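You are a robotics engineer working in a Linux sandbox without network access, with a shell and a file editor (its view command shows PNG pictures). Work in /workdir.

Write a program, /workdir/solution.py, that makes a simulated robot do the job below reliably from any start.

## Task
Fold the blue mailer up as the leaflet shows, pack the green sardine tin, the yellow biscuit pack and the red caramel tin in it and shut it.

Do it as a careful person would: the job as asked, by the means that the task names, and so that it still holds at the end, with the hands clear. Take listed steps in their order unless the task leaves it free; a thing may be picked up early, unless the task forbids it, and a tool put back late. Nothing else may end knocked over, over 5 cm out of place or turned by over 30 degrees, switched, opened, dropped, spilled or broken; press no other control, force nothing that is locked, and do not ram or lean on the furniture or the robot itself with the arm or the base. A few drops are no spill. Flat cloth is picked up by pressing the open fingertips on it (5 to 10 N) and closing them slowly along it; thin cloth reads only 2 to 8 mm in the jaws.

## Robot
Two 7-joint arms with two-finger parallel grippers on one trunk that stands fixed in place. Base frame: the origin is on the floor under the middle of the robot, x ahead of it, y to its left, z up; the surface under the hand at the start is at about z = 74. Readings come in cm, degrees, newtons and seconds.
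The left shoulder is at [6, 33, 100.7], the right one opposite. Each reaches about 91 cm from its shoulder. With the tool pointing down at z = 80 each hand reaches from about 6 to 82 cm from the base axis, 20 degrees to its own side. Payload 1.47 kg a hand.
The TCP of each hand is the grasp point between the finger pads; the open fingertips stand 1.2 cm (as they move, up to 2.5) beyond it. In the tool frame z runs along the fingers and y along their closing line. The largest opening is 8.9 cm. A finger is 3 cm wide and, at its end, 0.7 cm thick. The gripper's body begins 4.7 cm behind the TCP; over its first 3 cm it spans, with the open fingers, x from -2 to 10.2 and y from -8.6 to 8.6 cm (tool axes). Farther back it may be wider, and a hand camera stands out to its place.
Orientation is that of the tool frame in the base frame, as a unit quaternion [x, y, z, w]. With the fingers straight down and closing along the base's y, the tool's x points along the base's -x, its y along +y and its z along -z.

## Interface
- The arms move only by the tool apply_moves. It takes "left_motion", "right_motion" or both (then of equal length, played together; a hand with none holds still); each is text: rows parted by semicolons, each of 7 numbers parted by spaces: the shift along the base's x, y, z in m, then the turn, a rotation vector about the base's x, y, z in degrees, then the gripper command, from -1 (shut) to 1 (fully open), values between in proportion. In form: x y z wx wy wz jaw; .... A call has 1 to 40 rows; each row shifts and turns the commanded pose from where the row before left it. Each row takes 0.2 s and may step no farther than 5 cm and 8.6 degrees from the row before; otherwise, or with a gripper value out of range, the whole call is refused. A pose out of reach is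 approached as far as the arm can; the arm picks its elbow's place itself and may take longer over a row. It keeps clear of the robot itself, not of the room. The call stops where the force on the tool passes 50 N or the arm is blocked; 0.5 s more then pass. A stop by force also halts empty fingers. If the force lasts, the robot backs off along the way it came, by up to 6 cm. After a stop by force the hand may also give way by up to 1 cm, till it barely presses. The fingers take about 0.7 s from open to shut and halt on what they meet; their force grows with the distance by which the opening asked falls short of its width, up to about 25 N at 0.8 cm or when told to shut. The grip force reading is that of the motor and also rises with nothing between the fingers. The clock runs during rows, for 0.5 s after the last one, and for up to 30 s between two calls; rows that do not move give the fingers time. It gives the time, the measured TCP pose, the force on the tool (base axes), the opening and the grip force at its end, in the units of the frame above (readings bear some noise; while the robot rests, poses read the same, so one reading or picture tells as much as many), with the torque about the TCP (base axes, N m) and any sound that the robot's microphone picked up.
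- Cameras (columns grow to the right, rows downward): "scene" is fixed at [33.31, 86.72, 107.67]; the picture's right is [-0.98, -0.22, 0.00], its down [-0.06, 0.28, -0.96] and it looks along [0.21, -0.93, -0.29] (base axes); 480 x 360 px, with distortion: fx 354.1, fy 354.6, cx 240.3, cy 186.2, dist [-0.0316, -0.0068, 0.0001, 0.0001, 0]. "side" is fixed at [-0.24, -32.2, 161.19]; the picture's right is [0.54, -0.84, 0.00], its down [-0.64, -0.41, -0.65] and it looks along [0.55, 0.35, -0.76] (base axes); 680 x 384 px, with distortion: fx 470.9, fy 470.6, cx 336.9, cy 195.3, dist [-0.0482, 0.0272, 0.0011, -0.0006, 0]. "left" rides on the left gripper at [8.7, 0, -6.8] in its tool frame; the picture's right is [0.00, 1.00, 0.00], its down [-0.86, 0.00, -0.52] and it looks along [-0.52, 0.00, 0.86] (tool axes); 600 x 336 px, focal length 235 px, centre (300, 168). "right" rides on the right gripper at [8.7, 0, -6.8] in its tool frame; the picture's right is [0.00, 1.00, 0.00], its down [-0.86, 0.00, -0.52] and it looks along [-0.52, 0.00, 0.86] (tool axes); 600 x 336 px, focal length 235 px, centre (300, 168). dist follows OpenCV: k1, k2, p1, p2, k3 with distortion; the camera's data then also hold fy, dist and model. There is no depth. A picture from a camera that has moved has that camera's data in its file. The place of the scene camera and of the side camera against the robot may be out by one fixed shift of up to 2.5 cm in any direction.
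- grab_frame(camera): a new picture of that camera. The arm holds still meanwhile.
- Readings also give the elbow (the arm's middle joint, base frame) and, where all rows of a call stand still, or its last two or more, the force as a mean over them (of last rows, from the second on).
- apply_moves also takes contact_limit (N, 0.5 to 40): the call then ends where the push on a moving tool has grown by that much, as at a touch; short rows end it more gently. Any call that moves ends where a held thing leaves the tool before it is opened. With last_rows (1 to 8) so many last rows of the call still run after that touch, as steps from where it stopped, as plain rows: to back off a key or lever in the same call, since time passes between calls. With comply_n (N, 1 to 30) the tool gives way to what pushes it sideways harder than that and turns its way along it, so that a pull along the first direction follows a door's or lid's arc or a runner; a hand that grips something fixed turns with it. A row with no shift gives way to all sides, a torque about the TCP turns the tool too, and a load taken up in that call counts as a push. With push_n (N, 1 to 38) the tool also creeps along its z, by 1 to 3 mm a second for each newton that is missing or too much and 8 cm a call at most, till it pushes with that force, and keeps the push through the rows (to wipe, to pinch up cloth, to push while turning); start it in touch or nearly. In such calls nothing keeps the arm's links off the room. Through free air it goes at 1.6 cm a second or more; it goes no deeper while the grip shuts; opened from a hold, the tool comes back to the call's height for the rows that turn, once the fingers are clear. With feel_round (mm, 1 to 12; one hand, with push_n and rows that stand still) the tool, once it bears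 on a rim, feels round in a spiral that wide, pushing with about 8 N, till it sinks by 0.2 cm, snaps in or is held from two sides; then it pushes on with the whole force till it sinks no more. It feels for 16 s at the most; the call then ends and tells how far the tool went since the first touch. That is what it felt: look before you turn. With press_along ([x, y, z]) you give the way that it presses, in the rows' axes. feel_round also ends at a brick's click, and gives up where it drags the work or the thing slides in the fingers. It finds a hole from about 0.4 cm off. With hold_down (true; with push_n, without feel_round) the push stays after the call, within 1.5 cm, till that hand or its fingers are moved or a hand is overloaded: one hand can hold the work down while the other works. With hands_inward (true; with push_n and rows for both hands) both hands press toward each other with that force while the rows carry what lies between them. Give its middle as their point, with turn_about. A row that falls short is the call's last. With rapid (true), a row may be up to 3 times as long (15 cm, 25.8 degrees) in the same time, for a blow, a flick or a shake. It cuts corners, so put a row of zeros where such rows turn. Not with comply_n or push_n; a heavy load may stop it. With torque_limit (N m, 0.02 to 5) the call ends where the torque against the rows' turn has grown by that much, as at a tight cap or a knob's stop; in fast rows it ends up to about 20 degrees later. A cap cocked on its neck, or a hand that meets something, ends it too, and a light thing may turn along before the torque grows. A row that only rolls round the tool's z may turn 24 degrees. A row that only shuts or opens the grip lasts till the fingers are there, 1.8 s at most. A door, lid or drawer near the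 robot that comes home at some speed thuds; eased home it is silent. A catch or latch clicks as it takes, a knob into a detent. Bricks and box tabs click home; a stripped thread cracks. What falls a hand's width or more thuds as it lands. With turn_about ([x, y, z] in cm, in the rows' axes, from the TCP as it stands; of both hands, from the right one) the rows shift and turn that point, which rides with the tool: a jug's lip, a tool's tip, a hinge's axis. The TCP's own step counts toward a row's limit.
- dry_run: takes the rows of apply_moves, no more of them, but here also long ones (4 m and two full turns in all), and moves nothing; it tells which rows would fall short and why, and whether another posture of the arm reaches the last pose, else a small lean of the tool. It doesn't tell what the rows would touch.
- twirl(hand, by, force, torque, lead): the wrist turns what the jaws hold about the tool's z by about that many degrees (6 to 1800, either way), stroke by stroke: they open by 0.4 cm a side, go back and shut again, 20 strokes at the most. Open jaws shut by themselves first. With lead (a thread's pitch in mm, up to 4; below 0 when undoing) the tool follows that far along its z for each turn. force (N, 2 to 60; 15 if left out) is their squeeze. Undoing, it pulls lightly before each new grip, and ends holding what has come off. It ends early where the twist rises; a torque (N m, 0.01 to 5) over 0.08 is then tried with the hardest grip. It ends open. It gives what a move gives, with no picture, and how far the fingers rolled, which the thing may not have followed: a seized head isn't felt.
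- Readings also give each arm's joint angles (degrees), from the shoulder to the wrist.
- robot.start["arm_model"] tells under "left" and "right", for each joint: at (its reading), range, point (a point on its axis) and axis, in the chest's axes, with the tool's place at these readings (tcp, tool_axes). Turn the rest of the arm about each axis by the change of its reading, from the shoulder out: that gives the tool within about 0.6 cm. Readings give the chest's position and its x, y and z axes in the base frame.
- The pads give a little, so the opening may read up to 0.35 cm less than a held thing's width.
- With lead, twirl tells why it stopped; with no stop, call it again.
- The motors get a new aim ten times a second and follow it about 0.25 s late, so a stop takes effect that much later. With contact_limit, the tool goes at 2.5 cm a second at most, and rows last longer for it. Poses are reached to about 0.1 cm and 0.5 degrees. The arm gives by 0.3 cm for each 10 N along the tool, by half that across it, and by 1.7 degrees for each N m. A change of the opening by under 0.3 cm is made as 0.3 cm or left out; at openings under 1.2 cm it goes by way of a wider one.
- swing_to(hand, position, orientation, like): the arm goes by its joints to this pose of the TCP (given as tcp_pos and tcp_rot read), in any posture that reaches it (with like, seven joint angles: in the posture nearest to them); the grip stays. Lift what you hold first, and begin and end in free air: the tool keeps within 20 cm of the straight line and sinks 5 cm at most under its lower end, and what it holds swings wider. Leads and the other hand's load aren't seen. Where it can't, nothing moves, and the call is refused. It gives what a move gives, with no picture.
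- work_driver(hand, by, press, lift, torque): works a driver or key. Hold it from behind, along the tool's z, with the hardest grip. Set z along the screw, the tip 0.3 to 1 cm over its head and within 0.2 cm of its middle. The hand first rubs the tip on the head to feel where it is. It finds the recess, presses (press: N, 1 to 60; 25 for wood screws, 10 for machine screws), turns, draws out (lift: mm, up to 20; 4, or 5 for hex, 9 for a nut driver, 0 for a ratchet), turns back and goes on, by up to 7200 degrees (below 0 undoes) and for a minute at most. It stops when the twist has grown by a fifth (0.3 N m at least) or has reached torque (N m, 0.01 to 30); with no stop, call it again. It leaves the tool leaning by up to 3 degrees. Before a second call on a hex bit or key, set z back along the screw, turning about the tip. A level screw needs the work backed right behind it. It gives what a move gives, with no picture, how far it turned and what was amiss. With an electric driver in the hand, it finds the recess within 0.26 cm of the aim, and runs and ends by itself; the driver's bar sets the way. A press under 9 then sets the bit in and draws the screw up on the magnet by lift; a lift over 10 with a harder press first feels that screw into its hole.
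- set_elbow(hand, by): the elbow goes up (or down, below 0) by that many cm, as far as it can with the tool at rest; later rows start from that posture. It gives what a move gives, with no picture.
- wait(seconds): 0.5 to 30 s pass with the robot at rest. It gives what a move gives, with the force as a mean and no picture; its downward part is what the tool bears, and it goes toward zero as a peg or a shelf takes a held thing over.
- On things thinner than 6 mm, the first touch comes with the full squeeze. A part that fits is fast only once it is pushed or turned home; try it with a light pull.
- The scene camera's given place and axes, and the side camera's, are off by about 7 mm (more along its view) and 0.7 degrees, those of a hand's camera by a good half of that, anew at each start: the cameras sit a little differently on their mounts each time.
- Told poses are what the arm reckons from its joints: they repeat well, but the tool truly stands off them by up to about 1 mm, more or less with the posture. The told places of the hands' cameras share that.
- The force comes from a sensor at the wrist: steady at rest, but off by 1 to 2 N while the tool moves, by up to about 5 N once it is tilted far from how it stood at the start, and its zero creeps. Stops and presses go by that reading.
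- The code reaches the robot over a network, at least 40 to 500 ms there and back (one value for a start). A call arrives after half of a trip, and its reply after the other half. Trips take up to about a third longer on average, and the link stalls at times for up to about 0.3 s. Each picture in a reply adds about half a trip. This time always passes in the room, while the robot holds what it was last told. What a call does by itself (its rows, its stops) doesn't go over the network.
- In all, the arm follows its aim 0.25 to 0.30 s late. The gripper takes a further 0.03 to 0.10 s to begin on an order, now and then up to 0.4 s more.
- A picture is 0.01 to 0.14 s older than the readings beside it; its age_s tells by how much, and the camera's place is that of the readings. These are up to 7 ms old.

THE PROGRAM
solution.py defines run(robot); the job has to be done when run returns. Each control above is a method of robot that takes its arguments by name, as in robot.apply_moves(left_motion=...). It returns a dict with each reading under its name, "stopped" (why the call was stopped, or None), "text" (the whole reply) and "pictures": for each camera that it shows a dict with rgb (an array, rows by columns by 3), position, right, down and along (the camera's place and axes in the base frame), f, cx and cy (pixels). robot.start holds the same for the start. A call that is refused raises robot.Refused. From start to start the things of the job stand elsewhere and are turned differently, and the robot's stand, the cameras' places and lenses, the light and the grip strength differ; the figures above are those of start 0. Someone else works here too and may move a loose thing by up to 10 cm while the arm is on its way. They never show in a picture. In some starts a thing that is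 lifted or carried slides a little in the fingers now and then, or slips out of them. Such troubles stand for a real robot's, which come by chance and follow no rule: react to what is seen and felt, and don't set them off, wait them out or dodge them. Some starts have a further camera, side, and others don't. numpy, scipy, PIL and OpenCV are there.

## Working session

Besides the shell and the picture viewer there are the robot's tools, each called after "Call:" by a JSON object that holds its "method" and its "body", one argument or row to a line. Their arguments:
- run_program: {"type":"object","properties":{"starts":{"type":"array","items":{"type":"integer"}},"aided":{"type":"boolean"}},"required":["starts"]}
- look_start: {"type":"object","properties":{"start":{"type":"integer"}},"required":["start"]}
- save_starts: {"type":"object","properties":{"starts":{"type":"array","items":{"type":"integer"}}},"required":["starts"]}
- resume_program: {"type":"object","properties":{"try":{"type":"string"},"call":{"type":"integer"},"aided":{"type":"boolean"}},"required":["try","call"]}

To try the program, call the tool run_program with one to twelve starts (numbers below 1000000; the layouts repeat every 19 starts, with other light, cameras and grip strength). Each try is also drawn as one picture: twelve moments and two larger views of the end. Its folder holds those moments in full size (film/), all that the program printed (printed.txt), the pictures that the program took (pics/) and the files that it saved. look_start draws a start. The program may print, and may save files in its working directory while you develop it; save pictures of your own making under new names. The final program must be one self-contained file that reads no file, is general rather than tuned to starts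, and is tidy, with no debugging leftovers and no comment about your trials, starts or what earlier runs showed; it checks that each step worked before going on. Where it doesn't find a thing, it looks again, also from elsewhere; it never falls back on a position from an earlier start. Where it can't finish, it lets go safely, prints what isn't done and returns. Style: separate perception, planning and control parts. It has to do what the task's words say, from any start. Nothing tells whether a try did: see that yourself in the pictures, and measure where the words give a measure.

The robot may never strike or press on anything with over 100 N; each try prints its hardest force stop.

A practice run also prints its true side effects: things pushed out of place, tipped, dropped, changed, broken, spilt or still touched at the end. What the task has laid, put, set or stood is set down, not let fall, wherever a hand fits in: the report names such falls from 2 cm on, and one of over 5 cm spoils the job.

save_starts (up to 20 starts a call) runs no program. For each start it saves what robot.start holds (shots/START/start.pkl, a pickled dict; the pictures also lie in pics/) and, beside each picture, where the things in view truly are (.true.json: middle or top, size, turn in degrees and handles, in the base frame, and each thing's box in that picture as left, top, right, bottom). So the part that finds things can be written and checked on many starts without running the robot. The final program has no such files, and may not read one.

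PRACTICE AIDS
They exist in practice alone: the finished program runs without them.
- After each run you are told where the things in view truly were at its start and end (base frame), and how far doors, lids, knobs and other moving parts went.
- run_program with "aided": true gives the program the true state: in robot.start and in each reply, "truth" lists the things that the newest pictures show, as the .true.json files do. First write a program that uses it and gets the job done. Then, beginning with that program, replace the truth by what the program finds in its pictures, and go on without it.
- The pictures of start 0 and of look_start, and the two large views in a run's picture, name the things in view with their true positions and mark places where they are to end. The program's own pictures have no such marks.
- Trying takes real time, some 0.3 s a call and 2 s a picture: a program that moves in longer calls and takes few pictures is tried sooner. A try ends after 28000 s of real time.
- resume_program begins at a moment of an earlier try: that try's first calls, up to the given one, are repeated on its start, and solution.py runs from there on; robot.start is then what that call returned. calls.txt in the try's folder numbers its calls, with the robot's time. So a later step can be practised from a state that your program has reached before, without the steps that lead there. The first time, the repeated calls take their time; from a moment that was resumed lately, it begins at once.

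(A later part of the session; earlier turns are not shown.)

```bash
cd /workdir; ls; ls dev; cat B; cat S; cat V; cat dev/extra.py; wc -l src/*
```

```text
B
L
S
V
X
dev
geo_truth.py
ls_truth.py
pics
runs
shots
solution.py
src
start0
colstats.py
data.py
edges.pkl
edit.py
env.py
errs.py
extra.py
goods.py
harness.py
ik1.py
kin.py
lib0.py
lib1.py
lib2.py
plan.py
rect.py
show.py
state_078_start105.pkl
state_078_start107.pkl
steps.py
takes.py
topdown.py
truth.py
#!/bin/bash
# B [until] [run step] : development build
cd /workdir
R=None; [ -n "$2" ] && R="('$(ls -d /workdir/runs/$2)', '$3')"
{ cat src/*.py dev/truth.py dev/harness.py; [ -f dev/extra.py ] && cat dev/extra.py; echo "UNTIL = '$1'"; echo "RESUME = $R"; } > solution.py
python3 -c "import ast;ast.parse(open('/workdir/solution.py').read())"
[ -n "$2" ] && { ls -d runs/$2; grep "==== $3" runs/$2/log.txt; }
true
#!/bin/bash
# S run : one-paragraph summary of each start of a run
for r in /workdir/runs/$1_*; do echo "$(basename $r): $(grep -E '^====' $r/log.txt | sed -E 's/==== ([a-z]+)_?([a-z]*)[a-z_]* at #([0-9]+) t=([0-9]+).*/\1\2:\3/' | sed 's/prepare/p/; s/fold/f/; s/lock/l/; s/place/pl/; s/pack/k/' | tr '\n' ' ') $(grep '==== end' $r/log.txt | grep -o 't=.*')"; grep -B1 -E "TROUBLE|Error" $r/log.txt | cut -c1-170 | grep -v '^--' | head -${2:-4}; done
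#!/bin/bash
# V run from to [width]: log lines between two call numbers
f=/workdir/runs/$1/log.txt
awk -v a=$2 -v b=$3 '{ if (match($0,/#[0-9]+/)) n=substr($0,RSTART+1,RLENGTH-1)+0; if (n>=a && n<=b) print }' $f | sed -E 's/  */ /g; s/stopped in row ([0-9]+) \((right|left) hand\): /r\1 /; s/the held thing left the tool/LEFT/; s/accept:[0-9]* share //; s/^(#[0-9]+) ([a-z_]{1,6})[a-z_]*:([0-9]+)/\1 \2/; s/ \| *$//; s/-0,/0,/g; s/-0\)/0)/g' | cut -c1-${4:-150}
def run(robot):
    note(robot.start)
    try:
        job = Job(robot); rig = job.rig; rig.mailer = pickle.load(open('/workdir/dev/state_078_start107.pkl', 'rb'))
        hand = job.left; entry, roll = side_roll(); hand.base_aim = hand.frame.to_base(roll[8])
        tr = true_state(D['T']); log('err', fm((place_of(rig.mailer) - place_of(tr)) @ rot_z(tr['yaw']), 2), rig.mailer['yaw'] - tr['yaw'], fm(tips_of(hand.pose), 2), fm(tips_of(hand.aim), 2), hand.pose.width, changes())
        rig.view('scene')
        def experiment():
            for k, p in enumerate(roll[9:]):
                hand.move(p, step=0.6); log('   a', 50 + 10 * k, 'aim', fm(tips_of(p), 2), round(p.width, 2)); rig.view('scene'); rig.view('left')
        experiment()
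    except Exception: log(traceback.format_exc()[-1500:]); print(traceback.format_exc()[-500:])
   202 src/0_geometry.py
   351 src/1_perception.py
   291 src/2_poses.py
   384 src/3_planning.py
   279 src/4_control.py
   673 src/5_job.py
  2180 total
```

```bash
cd /workdir; cat src/0_geometry.py src/2_poses.py
```

```text
"""Folds the mailer up from its flat blank, packs the three goods in it and shuts it.

Lengths are in cm, angles in degrees and forces in N. The mailer's frame lies on the table under the middle of its
floor, with X towards the right wall and Y towards the lid.

Parts: geometry (the shapes of the things), perception (fits these shapes to pictures), planning (hand poses and
where the mailer should stand for each stage), control (moves the arms) and the job (its steps and their checks).
"""
import re
from collections import namedtuple
from contextlib import suppress
from copy import copy
from itertools import chain, islice, product

import cv2
import numpy as np
from scipy.signal import fftconvolve
from scipy.spatial.transform import Rotation

# ======================================================================================================================
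# Geometry
# ======================================================================================================================

SIDES = {'left': -1, 'right': 1}
TABLE_HEIGHT = 74.0


def vec(*values):
    return np.array(values, float)


def unit(v):
    return np.asarray(v, float) / np.linalg.norm(v)


def sin(angle):
    return np.sin(np.radians(angle))


def cos(angle):
    return np.cos(np.radians(angle))


def wrap(angle, period=360):
    return (angle + period / 2) % period - period / 2


def heading(azimuth):
    return vec(cos(azimuth), sin(azimuth), 0)


def azimuth_of(v):
    return np.degrees(np.arctan2(v[1], v[0]))


def rot_x(angle):
    c, s = cos(angle), sin(angle)
    return vec((1, 0, 0), (0, c, -s), (0, s, c))


def rot_z(angle):
    c, s = cos(angle), sin(angle)
    return vec((c, -s, 0), (s, c, 0), (0, 0, 1))


def rot(vector):
    """The rotation matrix of a rotation vector."""
    return cv2.Rodrigues(np.radians(vector, dtype=float))[0]


def rot_vector(matrix):
    return np.degrees(cv2.Rodrigues(np.ascontiguousarray(matrix))[0][:, 0])


UP = vec(0, 0, 1)

# A panel hangs on its parent at `origin`, turned by `turn` in the parent's plane. In its own frame x runs along that
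# crease, y away from it and z out of the face that ends up inside. Outlines are convex.
Panel = namedtuple('Panel', 'name parent origin turn outline')


class Shape:
    """A tree of flat panels of one colour. Its state is a dict of x, y, z, yaw and each crease's angle.

    A `sided` shape is the top of a thing whose sides show the same colour where they are lit.
    """

    def __init__(self, colour, panels, thickness, rise, sided=False):
        self.colour, self.panels, self.half, self.rise, self.sided = colour, panels, thickness / 2, rise, sided
        self.names = [panel.name for panel in panels]
        self.outlines = [cv2.convexHull(np.float32(panel.outline))[:, 0].astype(float) for panel in panels]
        owners, points, normals, self.bounds = [], [], [], []
        for index, outline in enumerate(self.outlines):
            edges = np.roll(outline, -1, 0) - outline
            outward = np.array([unit((dy, -dx)) for dx, dy in edges])
            self.bounds.append((outward, (outward * outline).sum(1)))
            for corner, edge, normal in zip(outline, edges, outward):
                count = max(1, round(np.linalg.norm(edge) / 0.7))
                points += [corner + edge * (k + 0.5) / count for k in range(count)]
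                normals += [normal] * count
                owners += [index] * count
        self.owners, self.points, self.normals = np.array(owners), np.array(points), np.array(normals)

    def frames(self, state):
        """The rotations and origins of all panels' mid-planes in the base frame."""
        rotations, origins = [rot_z(state['yaw'])], [vec(state['x'], state['y'], state['z'] + self.rise)]
        for panel in self.panels[1:]:
            parent = self.names.index(panel.parent)
            origins.append(origins[parent] + rotations[parent][:, :2] @ panel.origin)
            rotations.append(rotations[parent] @ rot_z(panel.turn) @ rot_x(state[panel.name]))
        return np.array(rotations), np.array(origins)

    def rim(self, state):
        """Points along all panels' outlines in the base frame."""
        rotations, origins = self.frames(state)
        return origins[self.owners] + np.einsum('nij,nj->ni', rotations[self.owners, :, :2], self.points)


def mirrored(points):
    return list(points) + [(-x, y) for x, y in points]


def mailer_panels():
    panels = [Panel('floor', None, None, 0, mirrored([(10.9, -6.65), (10.9, 6.65)])),
              Panel('front', 'floor', (0, -6.65), 180, mirrored([(10.5, -0.1), (10.5, 7.5)])),
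              Panel('back', 'floor', (0, 6.65), 0, mirrored([(10.5, -0.1), (10.5, 7.5)])),
              Panel('lid', 'back', (0, 7.5), 0, mirrored([(9.7, -0.1), (9.7, 12.95)])),
              Panel('tuck', 'lid', (0, 12.95), 0,
                    mirrored([(9.25, -0.1), (9.25, 4.9), (8.95, 5.85), (8.25, 6.6), (7.25, 6.9)]))]
    ear = [(0.3, 0), (7.3, 0), (7.03, 3.8), (5.68, 6.25), (0.8, 6.25), (0.3, 5.8)]
    wing = [(0.1, 0), (12.37, 0), (10.07, 6.58), (5.85, 6.58), (3.8, 5.32), (2.03, 3.72), (0.7, 1.85)]
    for side, m in SIDES.items():
        panels += [
            Panel(f'{side} front ear', 'front', (-m * 10.5, 0), m * 90, [(m * x, y) for x, y in ear]),
            Panel(f'{side} back ear', 'back', (m * 10.5, 0), -m * 90, [(-m * x, y) for x, y in ear]),
            Panel(f'{side} wing', 'lid', (m * 9.7, 0), -m * 90, [(-m * x, y) for x, y in wing]),
            Panel(f'{side} outer wall', 'floor', (m * 10.82, 0), -m * 90, mirrored([(6.8, -0.1), (6.8, 7.55)])),
            Panel(f'{side} wall top', f'{side} outer wall', (0, 7.51), 0, mirrored([(6.35, 0), (6.35, 0.69)])),
            Panel(f'{side} inner wall', f'{side} wall top', (0, 0.69), 0, mirrored([(6.35, 0), (6.05, 7.3)]))]
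    return panels


MAILER = Shape('blue', mailer_panels(), thickness=0.3, rise=0.15)
FLAT = dict.fromkeys(MAILER.names[1:], 0.0)
PLACE = ('x', 'y', 'yaw')
GOOD_HEIGHT, BOARD_HEIGHT, FLOOR_HEIGHT = 2.0, 1.0, 0.3


def top_face(colour, outline, sided=True):
    return Shape(colour, [Panel('top', None, None, 0, outline)], 0, GOOD_HEIGHT, sided)


# The shape of a good is the coloured part of its top. The z of its state is that of its foot.
Good = namedtuple('Good', 'name length width rounding shape')
SARDINES = Good('green sardine tin', 10.2, 5.6, 1.2,
                top_face('green', mirrored([(4.3, -2.3), (4.3, 2.3)]), sided=False))
BISCUITS = Good('yellow biscuit pack', 11.0, 5.0, 0.0, top_face('yellow', mirrored([(5.5, -2.5), (5.5, 2.5)])))
CARAMELS = Good('red caramel tin', 5.5, 5.5, 2.75, top_face('red', [2.75 * heading(a)[:2] for a in range(0, 360, 15)]))
GOODS = (SARDINES, BISCUITS, CARAMELS)


class Block(namedtuple('Block', 'x y yaw length width rounding top')):
    """A thing's footprint, a rectangle with round corners, and the height of its top."""

    def distance(self, points):
        """How far outside the footprint the points lie; below 0 inside it."""
        offsets = abs((points[..., :2] - (self.x, self.y)) @ rot_z(self.yaw)[:2, :2])
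        beyond = offsets - vec(self.length, self.width) / 2 + self.rounding
        return np.linalg.norm(np.maximum(beyond, 0), axis=-1) + np.minimum(beyond.max(-1), 0) - self.rounding

    def outline(self):
        core = vec(self.length, self.width) / 2 - self.rounding
        points = [core * (along, across) + self.rounding * unit(way)
                  for along, across in product(np.linspace(-1, 1, 11), (-1, 1))
                  for way in ([(0, across)] if abs(along) < 1 else [(0, across), (along, across), (along, 0)])]
        return vec(*points) @ rot_z(-self.yaw)[:2, :2] + (self.x, self.y)


def footprint(good, state):
    return Block(state['x'], state['y'], state['yaw'], good.length, good.width, good.rounding, state['z'] + GOOD_HEIGHT)


def is_round(good):
    return good.rounding == good.width / 2


def place_of(state):
    return vec(state['x'], state['y'], state['z'])


def relative(state, mailer):
    """A thing's state in the mailer's frame."""
    x, y, z = (place_of(state) - place_of(mailer)) @ rot_z(mailer['yaw'])
    return dict(x=x, y=y, z=z, yaw=state['yaw'] - mailer['yaw'])


def in_base(block, mailer):
    """A footprint of the mailer's frame in the base frame."""
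    x, y, top = place_of(mailer) + rot_z(mailer['yaw']) @ (block.x, block.y, block.top)
    return block._replace(x=x, y=y, yaw=block.yaw + mailer['yaw'], top=top)


# ======================================================================================================================
# Planning: hand poses. They are given for the right hand in the mailer's frame; the left hand takes their mirror image.
# ======================================================================================================================

Pose = namedtuple('Pose', 'position rotation width')
OPEN = 8.87
FINGER = 0.65
X, Y = vec(1, 0, 0), vec(0, 1, 0)
GATE = vec(26, -10, 22)
LID_CREASE = vec(0, 6.65, 7.65)


class Frame:
    """The mailer's frame as one hand uses it."""

    def __init__(self, state, side):
        self.origin = place_of(state)
        self.axes = rot_z(state['yaw']) * (SIDES[side], 1, 1)
        self.flip = (1, SIDES[side], 1)

    def to_base(self, pose):
        return Pose(self.origin + self.axes @ pose.position, self.axes @ pose.rotation * self.flip, pose.width)

    def to_local(self, pose):
        return Pose((pose.position - self.origin) @ self.axes, self.axes.T @ pose.rotation * self.flip, pose.width)


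def tip_length(width):
    """How far the fingertips stand beyond the TCP at this opening."""
    return np.sqrt(5.5 ** 2 - (width / 2 - 0.9) ** 2) - 2.99


def tips_of(pose):
    return pose.position + pose.rotation[:, 2] * tip_length(pose.width)


def downward(camera, lean=0, towards=0):
    """The fingers down, the camera at this azimuth, the hand leaning towards another."""
    return rot(lean * heading(towards + 90)) @ rot_z(camera - 180) @ np.diag([-1.0, 1.0, -1.0])


def fingers_at(point, rotation, width=0.0, pad=None, inset=(0, 0)):
    """The pose with the middle between the fingertips at a point.

    With `pad`, a direction, the tip of the finger on that side is there instead, or the spot `inset` across and up it.
    """
    offset = vec(0, 0, tip_length(width) - inset[1])
    if pad is not None:
        offset[1] = np.sign(rotation[:, 1] @ pad) * (width / 2 + inset[0])
    return Pose(vec(*point) - rotation @ offset, rotation, width)


def shifted(pose, by, width=None):
    return Pose(pose.position + by, pose.rotation, pose.width if width is None else width)


def over_box(x, y, z, width=0.0):
    """The attitude in which a hand fits into the box: the jaws across it, the camera over the front wall."""
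    return fingers_at((x, y, z), downward(270), width)


def at_gate(pose):
    """The same attitude at the spot beside the mailer where a hand is free to turn."""
    return fingers_at(GATE, pose.rotation, pose.width)


def lookouts():
    return [fingers_at(point, downward(camera), OPEN) for point, camera in (
        ((22, -8, 26), 285), ((22, -8, 26), 255), ((26, -4, 26), 0), ((16, -10, 30), 255), ((30, -8, 20), 340))]


def side_lookouts():
    """Over the table beside the box, where a good lands that slips out on its way in."""
    return [fingers_at(point, downward(camera), OPEN) for point, camera in (((24, -10, 24), 270), ((26, -4, 26), 0))]


def floor_press(stage):
    """Fingers over the blank, ready to press it on the table without being in the other hand's way."""
    return {'drag': fingers_at((14.6, 0, 1.5), downward(180), OPEN),
            'front': fingers_at((0, 3, 1.5), downward(90, 35)),
            'back': fingers_at((3, 0, 1.5), downward(180, 25)),
            'side': fingers_at((22.5, 0, 1.5), downward(0), OPEN)}[stage]


# A flat panel is pried up by a pad that presses on its free edge and follows the arc round its crease.
Pry = namedtuple('Pry', 'edge normal away radius angles push camera width lean')
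PRY_FRONT = Pry(vec(6.5, -14.15, 0), 270, 270, 7.5, (0, 4, 8, 12, 16, 20, 25, 30, 35), 11, 0, OPEN, 3)
PRY_BACK = Pry(vec(12, 25.85, 0), 71.6, 90, 19.2, (0, 3, 7, 12, 18, 25, 33, 42), 6, 161.6, OPEN, 3)
PRY_SIDE = Pry(vec(26.35, 0, 0), 0, 0, 7.7, (0, 6, 13, 20, 28, 37, 47, 58), 8, 270, 7.0, 4)


def pry_turn(pry, angle):
    return rot(angle * heading(pry.away - 90))


def pry_pose(pry, angle, depth, height):
    """The pad `depth` into the edge of the panel at this angle."""
    arm, normal = pry.radius * heading(pry.away), heading(pry.normal)
    point = pry.edge - arm + pry_turn(pry, angle) @ (arm - depth * normal) + height * UP
    return fingers_at(point, downward(pry.camera, pry.lean, pry.normal), pry.width, pad=normal)


def pry_outline(pry):
    return [pry_pose(pry, 0, -0.7, 12), pry_pose(pry, 0, -0.7, 0), pry_pose(pry, pry.angles[-1], 0, 0)]


def front_push(angle):
    """The outer fingertip behind the front wall. While that is low, its edge rides up the pad ahead of this angle."""
    radius, lean = np.interp(angle, (4, 9, 65), (6.9, 6.35, 4.75)), np.interp(angle, (55, 100), (20, 0))
    point = vec(6.5, -6.65, 0.15) + rot_x(-angle) @ (0, -radius, -0.15)
    return fingers_at(point, downward(0, lean, 270), 5, pad=-Y)


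def front_fold(top):
    """The way under the pried front wall, the sweep that folds it to `top`, and the way out."""
    entry = [fingers_at((6.5, -15.3, z), downward(0, 20, 270), 5, pad=-Y) for z in (4, 0.45)]
    arc = [front_push(angle) for angle in (4, *np.linspace(9, top, 20))]
    return entry, arc, [front_push(angle) for angle in (125, 105, 85, 70)] + [shifted(front_push(70), 9 * UP)]


def front_hold(angle=90):
    """Open jaws come down over the front wall, which stands at about this angle, and shut on it upright."""
    over = -6.65 - 6 * cos(angle)
    return [fingers_at((6.5, y, z), downward(0), width) for y, z, width in (
        (over, 14, 5.5), (over, 4.95, 5.5), (-6.65, 4.95, 2.5), (-6.65, 4.95, 0))]


def lid_shovel(angle, x=12.6):
    """From the side, the lower finger under the lid's wing while back wall and lid stand at this angle."""
    along, normal = vec(0, cos(angle), sin(angle)), vec(0, -sin(angle), cos(angle))
    dip, skew = np.interp(angle, (0, 60), (36, 0)), np.interp(angle, (0, 80), (0, 28))
    z = -(cos(dip) * (cos(skew) * X + sin(skew) * along) + sin(dip) * normal)
    y = unit(normal - (normal @ z) * z)
    point = vec(x, 6.65, 0.15) + 16.5 * along + np.interp(angle, (0, 30), (0.8, -0.15)) * normal
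    return fingers_at(point, np.c_[np.cross(y, z), y, z], np.interp(angle, (20, 70), (OPEN, 1.6)), pad=-normal)


EAR_ATTITUDE = downward(270, 55)


def ear_push(end, angle, radius, height=1.7, gap=0.0):
    """Shut fingers behind the front (end -1) or back (+1) ear at this angle."""
    along, behind = vec(cos(angle), -end * sin(angle), 0), vec(sin(angle), end * cos(angle), 0)
    stand_off = 0.15 + gap + 0.37 * abs(behind[0]) + 1.6 * abs(behind[1])
    return fingers_at(vec(10.5, 7.15 if end > 0 else -6.65, height) + radius * along + stand_off * behind, EAR_ATTITUDE)


def ear_fold(end, top):
    """The way to the ear, the arc that folds it to `top` and the way out."""
    behind = ear_push(end, 0, 4.3, gap=2)
    entry = [shifted(behind, 12 * UP), behind] if end < 0 else [
        fingers_at((19.5, 0, 2.5), EAR_ATTITUDE), ear_push(end, 0, 9, 2.5, 2), behind]
    arc = [ear_push(end, a, np.interp(a, (80, 135), (4.3, 4.9))) for a in np.linspace(0, top, 13)]
    return entry, arc, [arc[-3], arc[-5], fingers_at((15, 2 * end, 2), EAR_ATTITUDE)]


def in_section(angle):
    """A direction in the upright plane through both side walls."""
    return vec(cos(angle), 0, sin(angle))


def side_raise():
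    """One finger goes under the pried side, lifts it up and lets it back part way."""
    def under(outer, inner, radius, lean):
        point = (vec(10.82, 0, 0.15) + 8.2 * in_section(outer) + radius * in_section(outer + inner)
                 + 0.15 * in_section(outer + inner - 90))
        return fingers_at(point, downward(270, lean), 5, pad=X)
    entry = [under(0, 30, 10.5, 15), under(0, 5, 8.6, 25)]
    lift = [under(0, 7, 6.8, 25), under(0, 18, 5.7, 25), under(0, 35, 4.8, 25)]
    lift += [under(angle, 40, 4.3, np.interp(angle, (15, 40), (25, 0))) for angle in range(10, 81, 10)]
    return entry, lift, [under(60, 30, 5, 0), fingers_at((18, 0, 18), downward(270), 5)]


def wall_push(outer, inner, radius, lean, width):
    """The leading fingertip on the inner wall; `inner` is that wall's angle against the outer one."""
    behind = in_section(outer + inner - 90)
    point = (vec(10.82, 0, 0.15) + 7.51 * in_section(outer) + 0.69 * in_section(outer + inner / 4)
             + radius * in_section(outer + inner) + 0.15 * behind)
    by_its_back = in_section(180 - lean) @ behind < 0
    return fingers_at(point, downward(270, lean), width, pad=-X, inset=(FINGER * by_its_back, 0))


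def side_roll():
    """The way behind the raised side and the roll over the ears.

    The fingertip keeps sliding towards the inner wall's crease. Its friction then bends that crease and not the one
    before the wall's top, so that the tabs swing in clear of the floor.
    """
    entry = [fingers_at((28, 0, z), downward(270, 20)) for z in (17, 4.5)]
    roll = [wall_push(a, np.interp(a, (30, 80), (20, 38)), 6.3, 20, np.interp(a, (45, 90), (0, OPEN)))
            for a in range(10, 91, 10)]
    for a in range(50, 171, 10):
        radius, lean = np.interp(a, (40, 90, 150, 170), (6.3, 5.3, 4.4, 3.9)), np.interp(a, (90, 140), (20, 0))
        width = (1 + radius * sin(a) + np.interp(a, (70, 90, 125), (5, 1.8, 0))) / cos(lean)
        roll.append(wall_push(np.interp(a, (90, 100), (91, 90)), a, radius, lean, min(OPEN, width)))
    return entry, roll


def round_wall(height, width):
    """The jaws round the middle of the double side wall, their tips at this height."""
    return over_box(10.45, 0, height, width)


def ear_press(angle, above=0.0):
    """A fingertip on the top edge of the back ear while the back wall stands at this angle."""
    point = (10.9, 3.07 - 3.2 * sin(angle) + 7.15 * cos(angle), 0.15 + 7 * sin(angle) + 3.2 * cos(angle) + above)
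    return fingers_at(point, downward(0), 6.5)


def wall_hold():
    """Open jaws come down over the finished side wall and shut on it."""
    return [over_box(10.47, -2.5, z, width) for z, width in ((14, 4), (4.2, 4), (4.2, 0))]


def wing_push(angle, radius, gap=0.0, above=0.0):
    """Shut fingers, nearly upright, behind the wing of the standing lid."""
    along, behind = vec(cos(angle), -sin(angle), 0), vec(sin(angle), cos(angle), 0)
    R = rot_x(np.interp(angle, (20, 130), (0, 32))) @ downward(270, 12)
    stand_off = 0.15 + gap + 1.6 * abs(behind @ R[:, 0]) + FINGER * abs(behind @ R[:, 1])
    return fingers_at(vec(9.7, 6.85, 13.4 + above) + radius * along + stand_off * behind, R)


def wing_fold(top):
    entry = [fingers_at((21, 0, 23), downward(270, 12)), wing_push(0, 6.5, 2.5, 9), wing_push(0, 5.2, 2.5)]
    arc = [wing_push(a, np.interp(a, (0, 60, 150), (5.2, 4.6, 5.0))) for a in np.linspace(0, top, 19)]
    return entry, arc, arc[-2:9:-2] + [wing_push(85, 4.5, 2), wing_push(70, 4.5, 8, 6)]


def along_lid(angle):
    return vec(0, -sin(angle), cos(angle))


def off_lid(angle):
    return vec(0, cos(angle), sin(angle))


def tuck_fork(angle, roll, width, x=6.0):
    """From the side, the jaws as a fork round the tuck flap of the standing lid."""
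    across = -along_lid(roll)
    point = LID_CREASE + vec(x, 0.15, 12.95) + 4 * along_lid(angle)
    return fingers_at(point, np.c_[across, np.cross(-X, across), -X], width)


def tuck_fold(top):
    arc = [tuck_fork(a, a + 17, 1.3) for a in np.linspace(13, top, 14)]
    entry = [tuck_fork(0, 30, 4.5, 22), tuck_fork(0, 30, 4.5)]
    return entry, arc, arc[-2:6:-1] + [tuck_fork(58, 62, 4), tuck_fork(58, 62, 4), tuck_fork(58, 62, 4, 22)]


def straddle(lid, tuck, lean, slack):
    """From above, one fingertip on the tuck flap and the other on the lid."""
    edge = LID_CREASE + 12.95 * along_lid(lid)
    front = edge + 3.8 * along_lid(lid + tuck) + 0.15 * off_lid(lid + tuck)
    rearward = rot_x(lean) @ Y
    to_lid = (0.15 - (front - LID_CREASE) @ off_lid(lid)) / (rearward @ off_lid(lid))
    width = min(OPEN, max(to_lid, (edge - front) @ rearward + 0.3) + slack)
    return fingers_at(front, rot_x(lean) @ downward(0), width, pad=-rearward)


def lid_press(angle, lean=0, width=OPEN):
    point = LID_CREASE + 7.2 * along_lid(angle) + 0.15 * off_lid(angle)
    return fingers_at(point, rot_x(lean) @ downward(0), width, pad=Y)


def lid_shut(start=0):
    """The way over the lid, the swing that steers the tuck flap in behind the front wall, and the press home."""
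    swing = [straddle(max(lid, start), *stage) for lid, *stage in (
        (0, 25, 0, 4), (0, 55, 0, 2.8), (2, 70, 0, 2), (5, 85, 0, 1.6), (10, 98, 0, 1), (20, 108, 0, 0.3),
        (30, 116, 0, 0), (40, 121, 3, 0), (50, 121, 8, 0), (56, 120, 11, 0), (62, 117, 14, 0), (68, 108, 17, 0))]
    entry = [fingers_at((18, -3, 29), downward(0), 7), shifted(swing[0], 5 * UP), swing[0]]
    return entry, swing[1:], [lid_press(69, 8, 7.5)] + [lid_press(angle) for angle in (70, 76, 82, 87, 90, 92)]


def wall_press(lean=27):
    """Both fingertips on their way to the outer edge of the side wall's top, the hand leaning out of the lid's way."""
    return [fingers_at(point, downward(0, lean), 8) for point in ((15.7, -0.5, 13.8), (11.7, -0.5, 8.8))]


def lid_lookout():
    """Before the standing lid, from where both wings are seen against the table."""
    return over_box(0, -3.5, 17)


def hand_corners(pose):
    """The outermost points of the fingers and of the gripper's body."""
    half = pose.width / 2
    corners = [(x, side * y, z) for side in (-1, 0, 1) for xs, y, z in (
        ((-1.5, 1.5), half + FINGER, tip_length(pose.width)), ((-2, 4, 10.2), half + 4.2, -4.7)) for x in xs]
    return pose.position + vec(*corners) @ pose.rotation.T
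```

```bash
cd /workdir; cat src/4_control.py
```

```text
# ======================================================================================================================
# Control
# ======================================================================================================================

class Trouble(Exception):
    """A step did not go as it should."""


class Refusal(Trouble):
    """The robot refused a call, and nothing moved."""


class Rig:
    """The robot, its latest readings, and what is known of the mailer."""

    def __init__(self, robot):
        self.robot, self.readings = robot, robot.start
        self.mailer = dict(FLAT, z=TABLE_HEIGHT, yaw=0.0)
        self.hands = {side: Hand(self, side) for side in SIDES}
        self.clicks = 0

    def call(self, control, **arguments):
        try:
            self.readings = getattr(self.robot, control)(**arguments)
        except self.robot.Refused as refusal:
            raise Refusal(f'the robot refused {control}: {refusal}') from None
        self.clicks += self.readings['text'].count('click')
        return self.readings

    def wait(self, seconds):
        self.call('wait', seconds=seconds)

    def view(self, camera):
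        picture = self.robot.grab_frame(camera=camera)['pictures'][camera]
        return View(picture, self.hands[camera].mount) if camera in self.hands else View(picture)


class Hand:
    """One arm with its gripper. Poses and forces are in its frame of the mailer unless they are called base."""

    def __init__(self, rig, side):
        self.rig, self.side = rig, side
        self.model = ArmModel(rig.robot.start, side)
        self.mount = np.zeros(6)
        self.base_aim = self.base_pose
        self.wall_grip = None
        self.load = None

    def reading(self, name):
        return self.rig.readings[f'{self.side}_{name}']

    @property
    def frame(self):
        return Frame(self.rig.mailer, self.side)

    @property
    def base_pose(self):
        rotation = Rotation.from_quat(self.reading('tcp_rot')).as_matrix()
        return Pose(vec(*self.reading('tcp_pos')), rotation, self.reading('grip_width'))

    @property
    def pose(self):
        return self.frame.to_local(self.base_pose)

    @property
    def aim(self):
        return self.frame.to_local(self.base_aim)

    @property
    def force(self):
        return vec(*self.reading('force')) @ self.frame.axes

    @property
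    def joints(self):
        return np.radians(self.reading('joint angles'))

    def resync(self):
        self.base_aim = self.base_pose._replace(width=self.base_aim.width)

    def rows(self, base_poses, step, hold):
        """For each row of a move through these poses, the pose that it ends in."""
        rows, start = [], self.base_aim
        for end in base_poses:
            count = steps_between(start, end, step, 8)
            rows += [between(start, end, k / count) for k in range(1, count)] + [end]
            start = end
        return rows + [start] * hold

    def play(self, rows, options):
        """Sends rows to the robot. Gives why it stopped, if it did, and how many rows it played."""
        lines = []
        for start, end in zip([self.base_aim] + rows, rows):
            turn = rot_vector(end.rotation @ start.rotation.T)
            jaw = np.clip(2 * end.width / OPEN - 1, -1, 1)
            lines.append(' '.join(f'{value:.6f}' for value in (*(end.position - start.position) / 100, *turn, jaw)))
        reply = self.rig.call('apply_moves', **{f'{self.side}_motion': ';'.join(lines)}, **options)
        stop_row = re.search(r'in row (\d+)', reply['stopped'] or '')
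        played = int(stop_row[1]) if stop_row else len(rows)
        self.base_aim = rows[played - 1]
        shortfall = max(map(float, re.findall(r'short by (\d+\.?\d*)', reply['text'])), default=0)
        if reply['stopped'] or shortfall:
            self.resync()
        if shortfall > 1:
            raise Trouble(f'the {self.side} arm cannot reach')
        return reply['stopped'], played

    def follow(self, base_poses, step=3.0, hold=0, resumes=3, **options):
        """Moves through base poses in straight lines. Tells whether a touch or a slip ended the move.

        Card that slides along the fingers stops the robot like a load that slips; the move then `resumes`, so often.
        """
        rows = self.rows(base_poses, step, hold)
        while rows:
            stopped, played = self.play(rows[:40], options)
            if not stopped:
                rows = rows[played:]
            elif 'as much as was asked' in stopped:
                return True
            elif 'left the tool' not in stopped:
                raise Trouble(f'the {self.side} arm was stopped: {stopped}')
            elif self.load or not resumes:
                return True
            else:
                rows, resumes = self.rows(rows[played:] or rows[-1:], 1.1 * step, 0), resumes - 1
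        return False

    def move(self, *poses, **options):
        return self.follow([self.frame.to_base(pose) for pose in poses], **options)

    def shift(self, by, width=None, **options):
        return self.move(shifted(self.aim, by, width), **options)

    def grip(self, width):
        self.shift(np.zeros(3), width, hold=2)

    def has_load(self):
        """Whether the jaws still hold the good that they took."""
        if self.load and not -0.33 < self.pose.width - self.load.width < 0.5:
            self.load = None
        return self.load is not None

    def is_at(self, pose, within):
        return np.linalg.norm((tips_of(self.pose) - tips_of(pose))[:2]) < within

    def rise(self, height=13, **options):
        self.shift(max(0, height - tips_of(self.aim)[2]) * UP, **options)

    def swing(self, *base_poses):
        """Goes by the joints to the first pose, in a posture that suits the others too. The grip stays."""
        first, joints = base_poses[0], self.model.posture(list(base_poses))[0]
        reply = self.rig.call('swing_to', hand=self.side, position=first.position.tolist(),
                              orientation=Rotation.from_matrix(first.rotation).as_quat().tolist(),
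                              like=np.degrees(joints).tolist())
        self.base_aim = first._replace(width=self.base_aim.width)
        if reply['stopped']:
            self.resync()
            raise Trouble(f'the {self.side} arm was stopped: {reply["stopped"]}')

    def views_from(self, base_poses):
        """Pictures from one pose after the other, leaving out those that the arm doesn't get to."""
        for pose in base_poses:
            with suppress(Refusal):
                if self.model.posture([pose])[1] > 3:
                    self.swing(pose)
                    yield self.rig.view(self.side)

    def begin(self, path, then=()):
        """Swings to the first pose of a path and moves through the rest, in a posture that suits what follows."""
        self.swing(*map(self.frame.to_base, path + sketch(list(then))))
        self.move(shifted(path[0], 0, path[1].width), *path[1:], step=4)

    def enter(self, path, then=()):
        """Takes up a path by way of the gate."""
        self.begin([at_gate(path[0])] + path, then)

    def leave(self):
        """Goes up clear of the walls and back to the gate."""
        self.rise()
        self.move(at_gate(self.aim), step=4)

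    def park(self):
        self.swing(parking(self.side, self.rig.mailer))

    def take_wall(self, path):
        """Goes down over a wall and shuts the jaws on it. Tells whether they have it."""
        over, low, *shut = path
        self.move(over)
        if self.move(shifted(low, 3.5 * UP), low, contact_limit=10):
            return False
        self.move(*shut, step=1.5, hold=2)
        self.wall_grip = shut[-1]
        return self.pose.width > 0.1

    def let_go(self):
        self.wall_grip = None
        self.grip(4)
        self.leave()

    def touch(self, depth, force=3.0):
        """Goes down slowly till it meets something. Tells whether it did."""
        return self.shift(-depth * UP, step=0.3, contact_limit=force)

    def push_along(self, base_poses, force, **options):
        """Moves through level base poses while it pushes down with this force."""
        self.follow(base_poses, push_n=force, press_along=[0, 0, -1], **options)
        sag = vec(*self.reading('force')) * (0.06, 0.06, 0.03)
        self.base_aim = self.base_aim._replace(position=self.base_pose.position - sag)

    def bear(self, force, slide=np.zeros(3)):
        """Pushes down with this force, and keeps the push till the hand is moved again."""
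        self.push_along([self.frame.to_base(shifted(self.aim, slide))], force, step=0.2, hold=3, hold_down=True)

    def pin(self, force, braced=np.zeros(3)):
        """Presses what lies under the fingers on the table. The arm's give is taken out, but for a bracing force."""
        if not self.touch(2.5, 4):
            raise Trouble(f'there is nothing under the {self.side} fingers')
        to_shoulder = (self.model.shoulder - self.base_aim.position) @ self.frame.axes
        self.bear(force, 0.02 * force * unit(to_shoulder * (1, 1, 0)))
        self.bear(force, 0.065 * (self.force - braced) * (1, 1, 0))

    def carried_along(self, way, lift):
        """The base poses that keep the hand where it is on the mailer while that goes a way."""
        return [Frame(state, self.side).to_base(shifted(self.aim, lift * UP)) for state in way]

    def slide(self, way):
        """Takes the mailer along a way of states in the jaws."""
        self.follow(self.carried_along(way, 0.15) + self.carried_along(way[-1:], 0), step=1.6)
        self.rig.mailer = way[-1]

    def drag(self, way):
        """Takes the blank along a way of states under the fingertips."""
        poses = in_loops(self.carried_along(way, 0), wrap(way[-1]['yaw'] - way[0]['yaw']))
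        self.push_along(poses[:1] * 3 + poses, 20, step=1.5)
        self.rig.mailer = way[-1]

    def draw(self, base_shift):
        """Goes down on what lies under the fingers and draws it along by its top."""
        self.touch(3.2)
        end = shifted(self.base_aim, base_shift + 0.4 * unit(base_shift))
        self.push_along([self.base_aim] * 2 + [end], 5, step=0.5)

    def pry(self, pry):
        """Bends a flat panel up by its free edge, keeping the push on that edge steady. Ends beside the edge."""
        hover, normal = pry_pose(pry, 0, -0.7, 0.8), heading(pry.normal)
        self.move(hover, step=1.5)
        zero, depth, met = self.force, pry.push / 11, False
        table = 0.8 + (self.pose.position - hover.position)[2] if self.touch(1.3) else 0.05
        for angle in pry.angles:
            self.move(pry_pose(pry, angle, depth, table + 0.03 * pry.push * min(1, angle / 6)), step=0.3)
            outward = pry_turn(pry, angle) @ normal
            push = (self.force - zero) @ outward
            if met and push < 0.25 * pry.push:
                break
            met = met or push > 0.4 * pry.push
            if met and angle:
                depth += np.clip((pry.push - push) / 11, -0.3, 0.3)
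        self.shift((depth + 0.8) * outward + 0.7 * normal)

    def press_home(self):
        """Pushes down in small steps, giving way sideways, till both tabs click or the push is as hard as it may be."""
        both = self.rig.clicks + 2
        for depth in (0.6,) + 24 * (0.3,):
            self.shift(0.05 * self.force * (1, 1, 0) - depth * UP, step=0.3, hold=1, resumes=0)
            if self.rig.clicks >= both or self.force[2] > 43:
                break

    def back_off(self):
        """Sets down what the hand carries, frees it from whatever it was at and parks it."""
        carrying, self.load, self.wall_grip = self.has_load(), None, None
        for _ in range(2 * carrying):
            self.touch(12)
        if self.reading('finger_force') > 5 and self.pose.width > 0.1:
            self.grip(min(OPEN, self.pose.width + 2))
        if tips_of(self.pose)[2] < 20:
            self.shift(-8 * self.aim.rotation[:, 2], step=1.5)
        self.rise(24, step=1.5)
        self.park()
```

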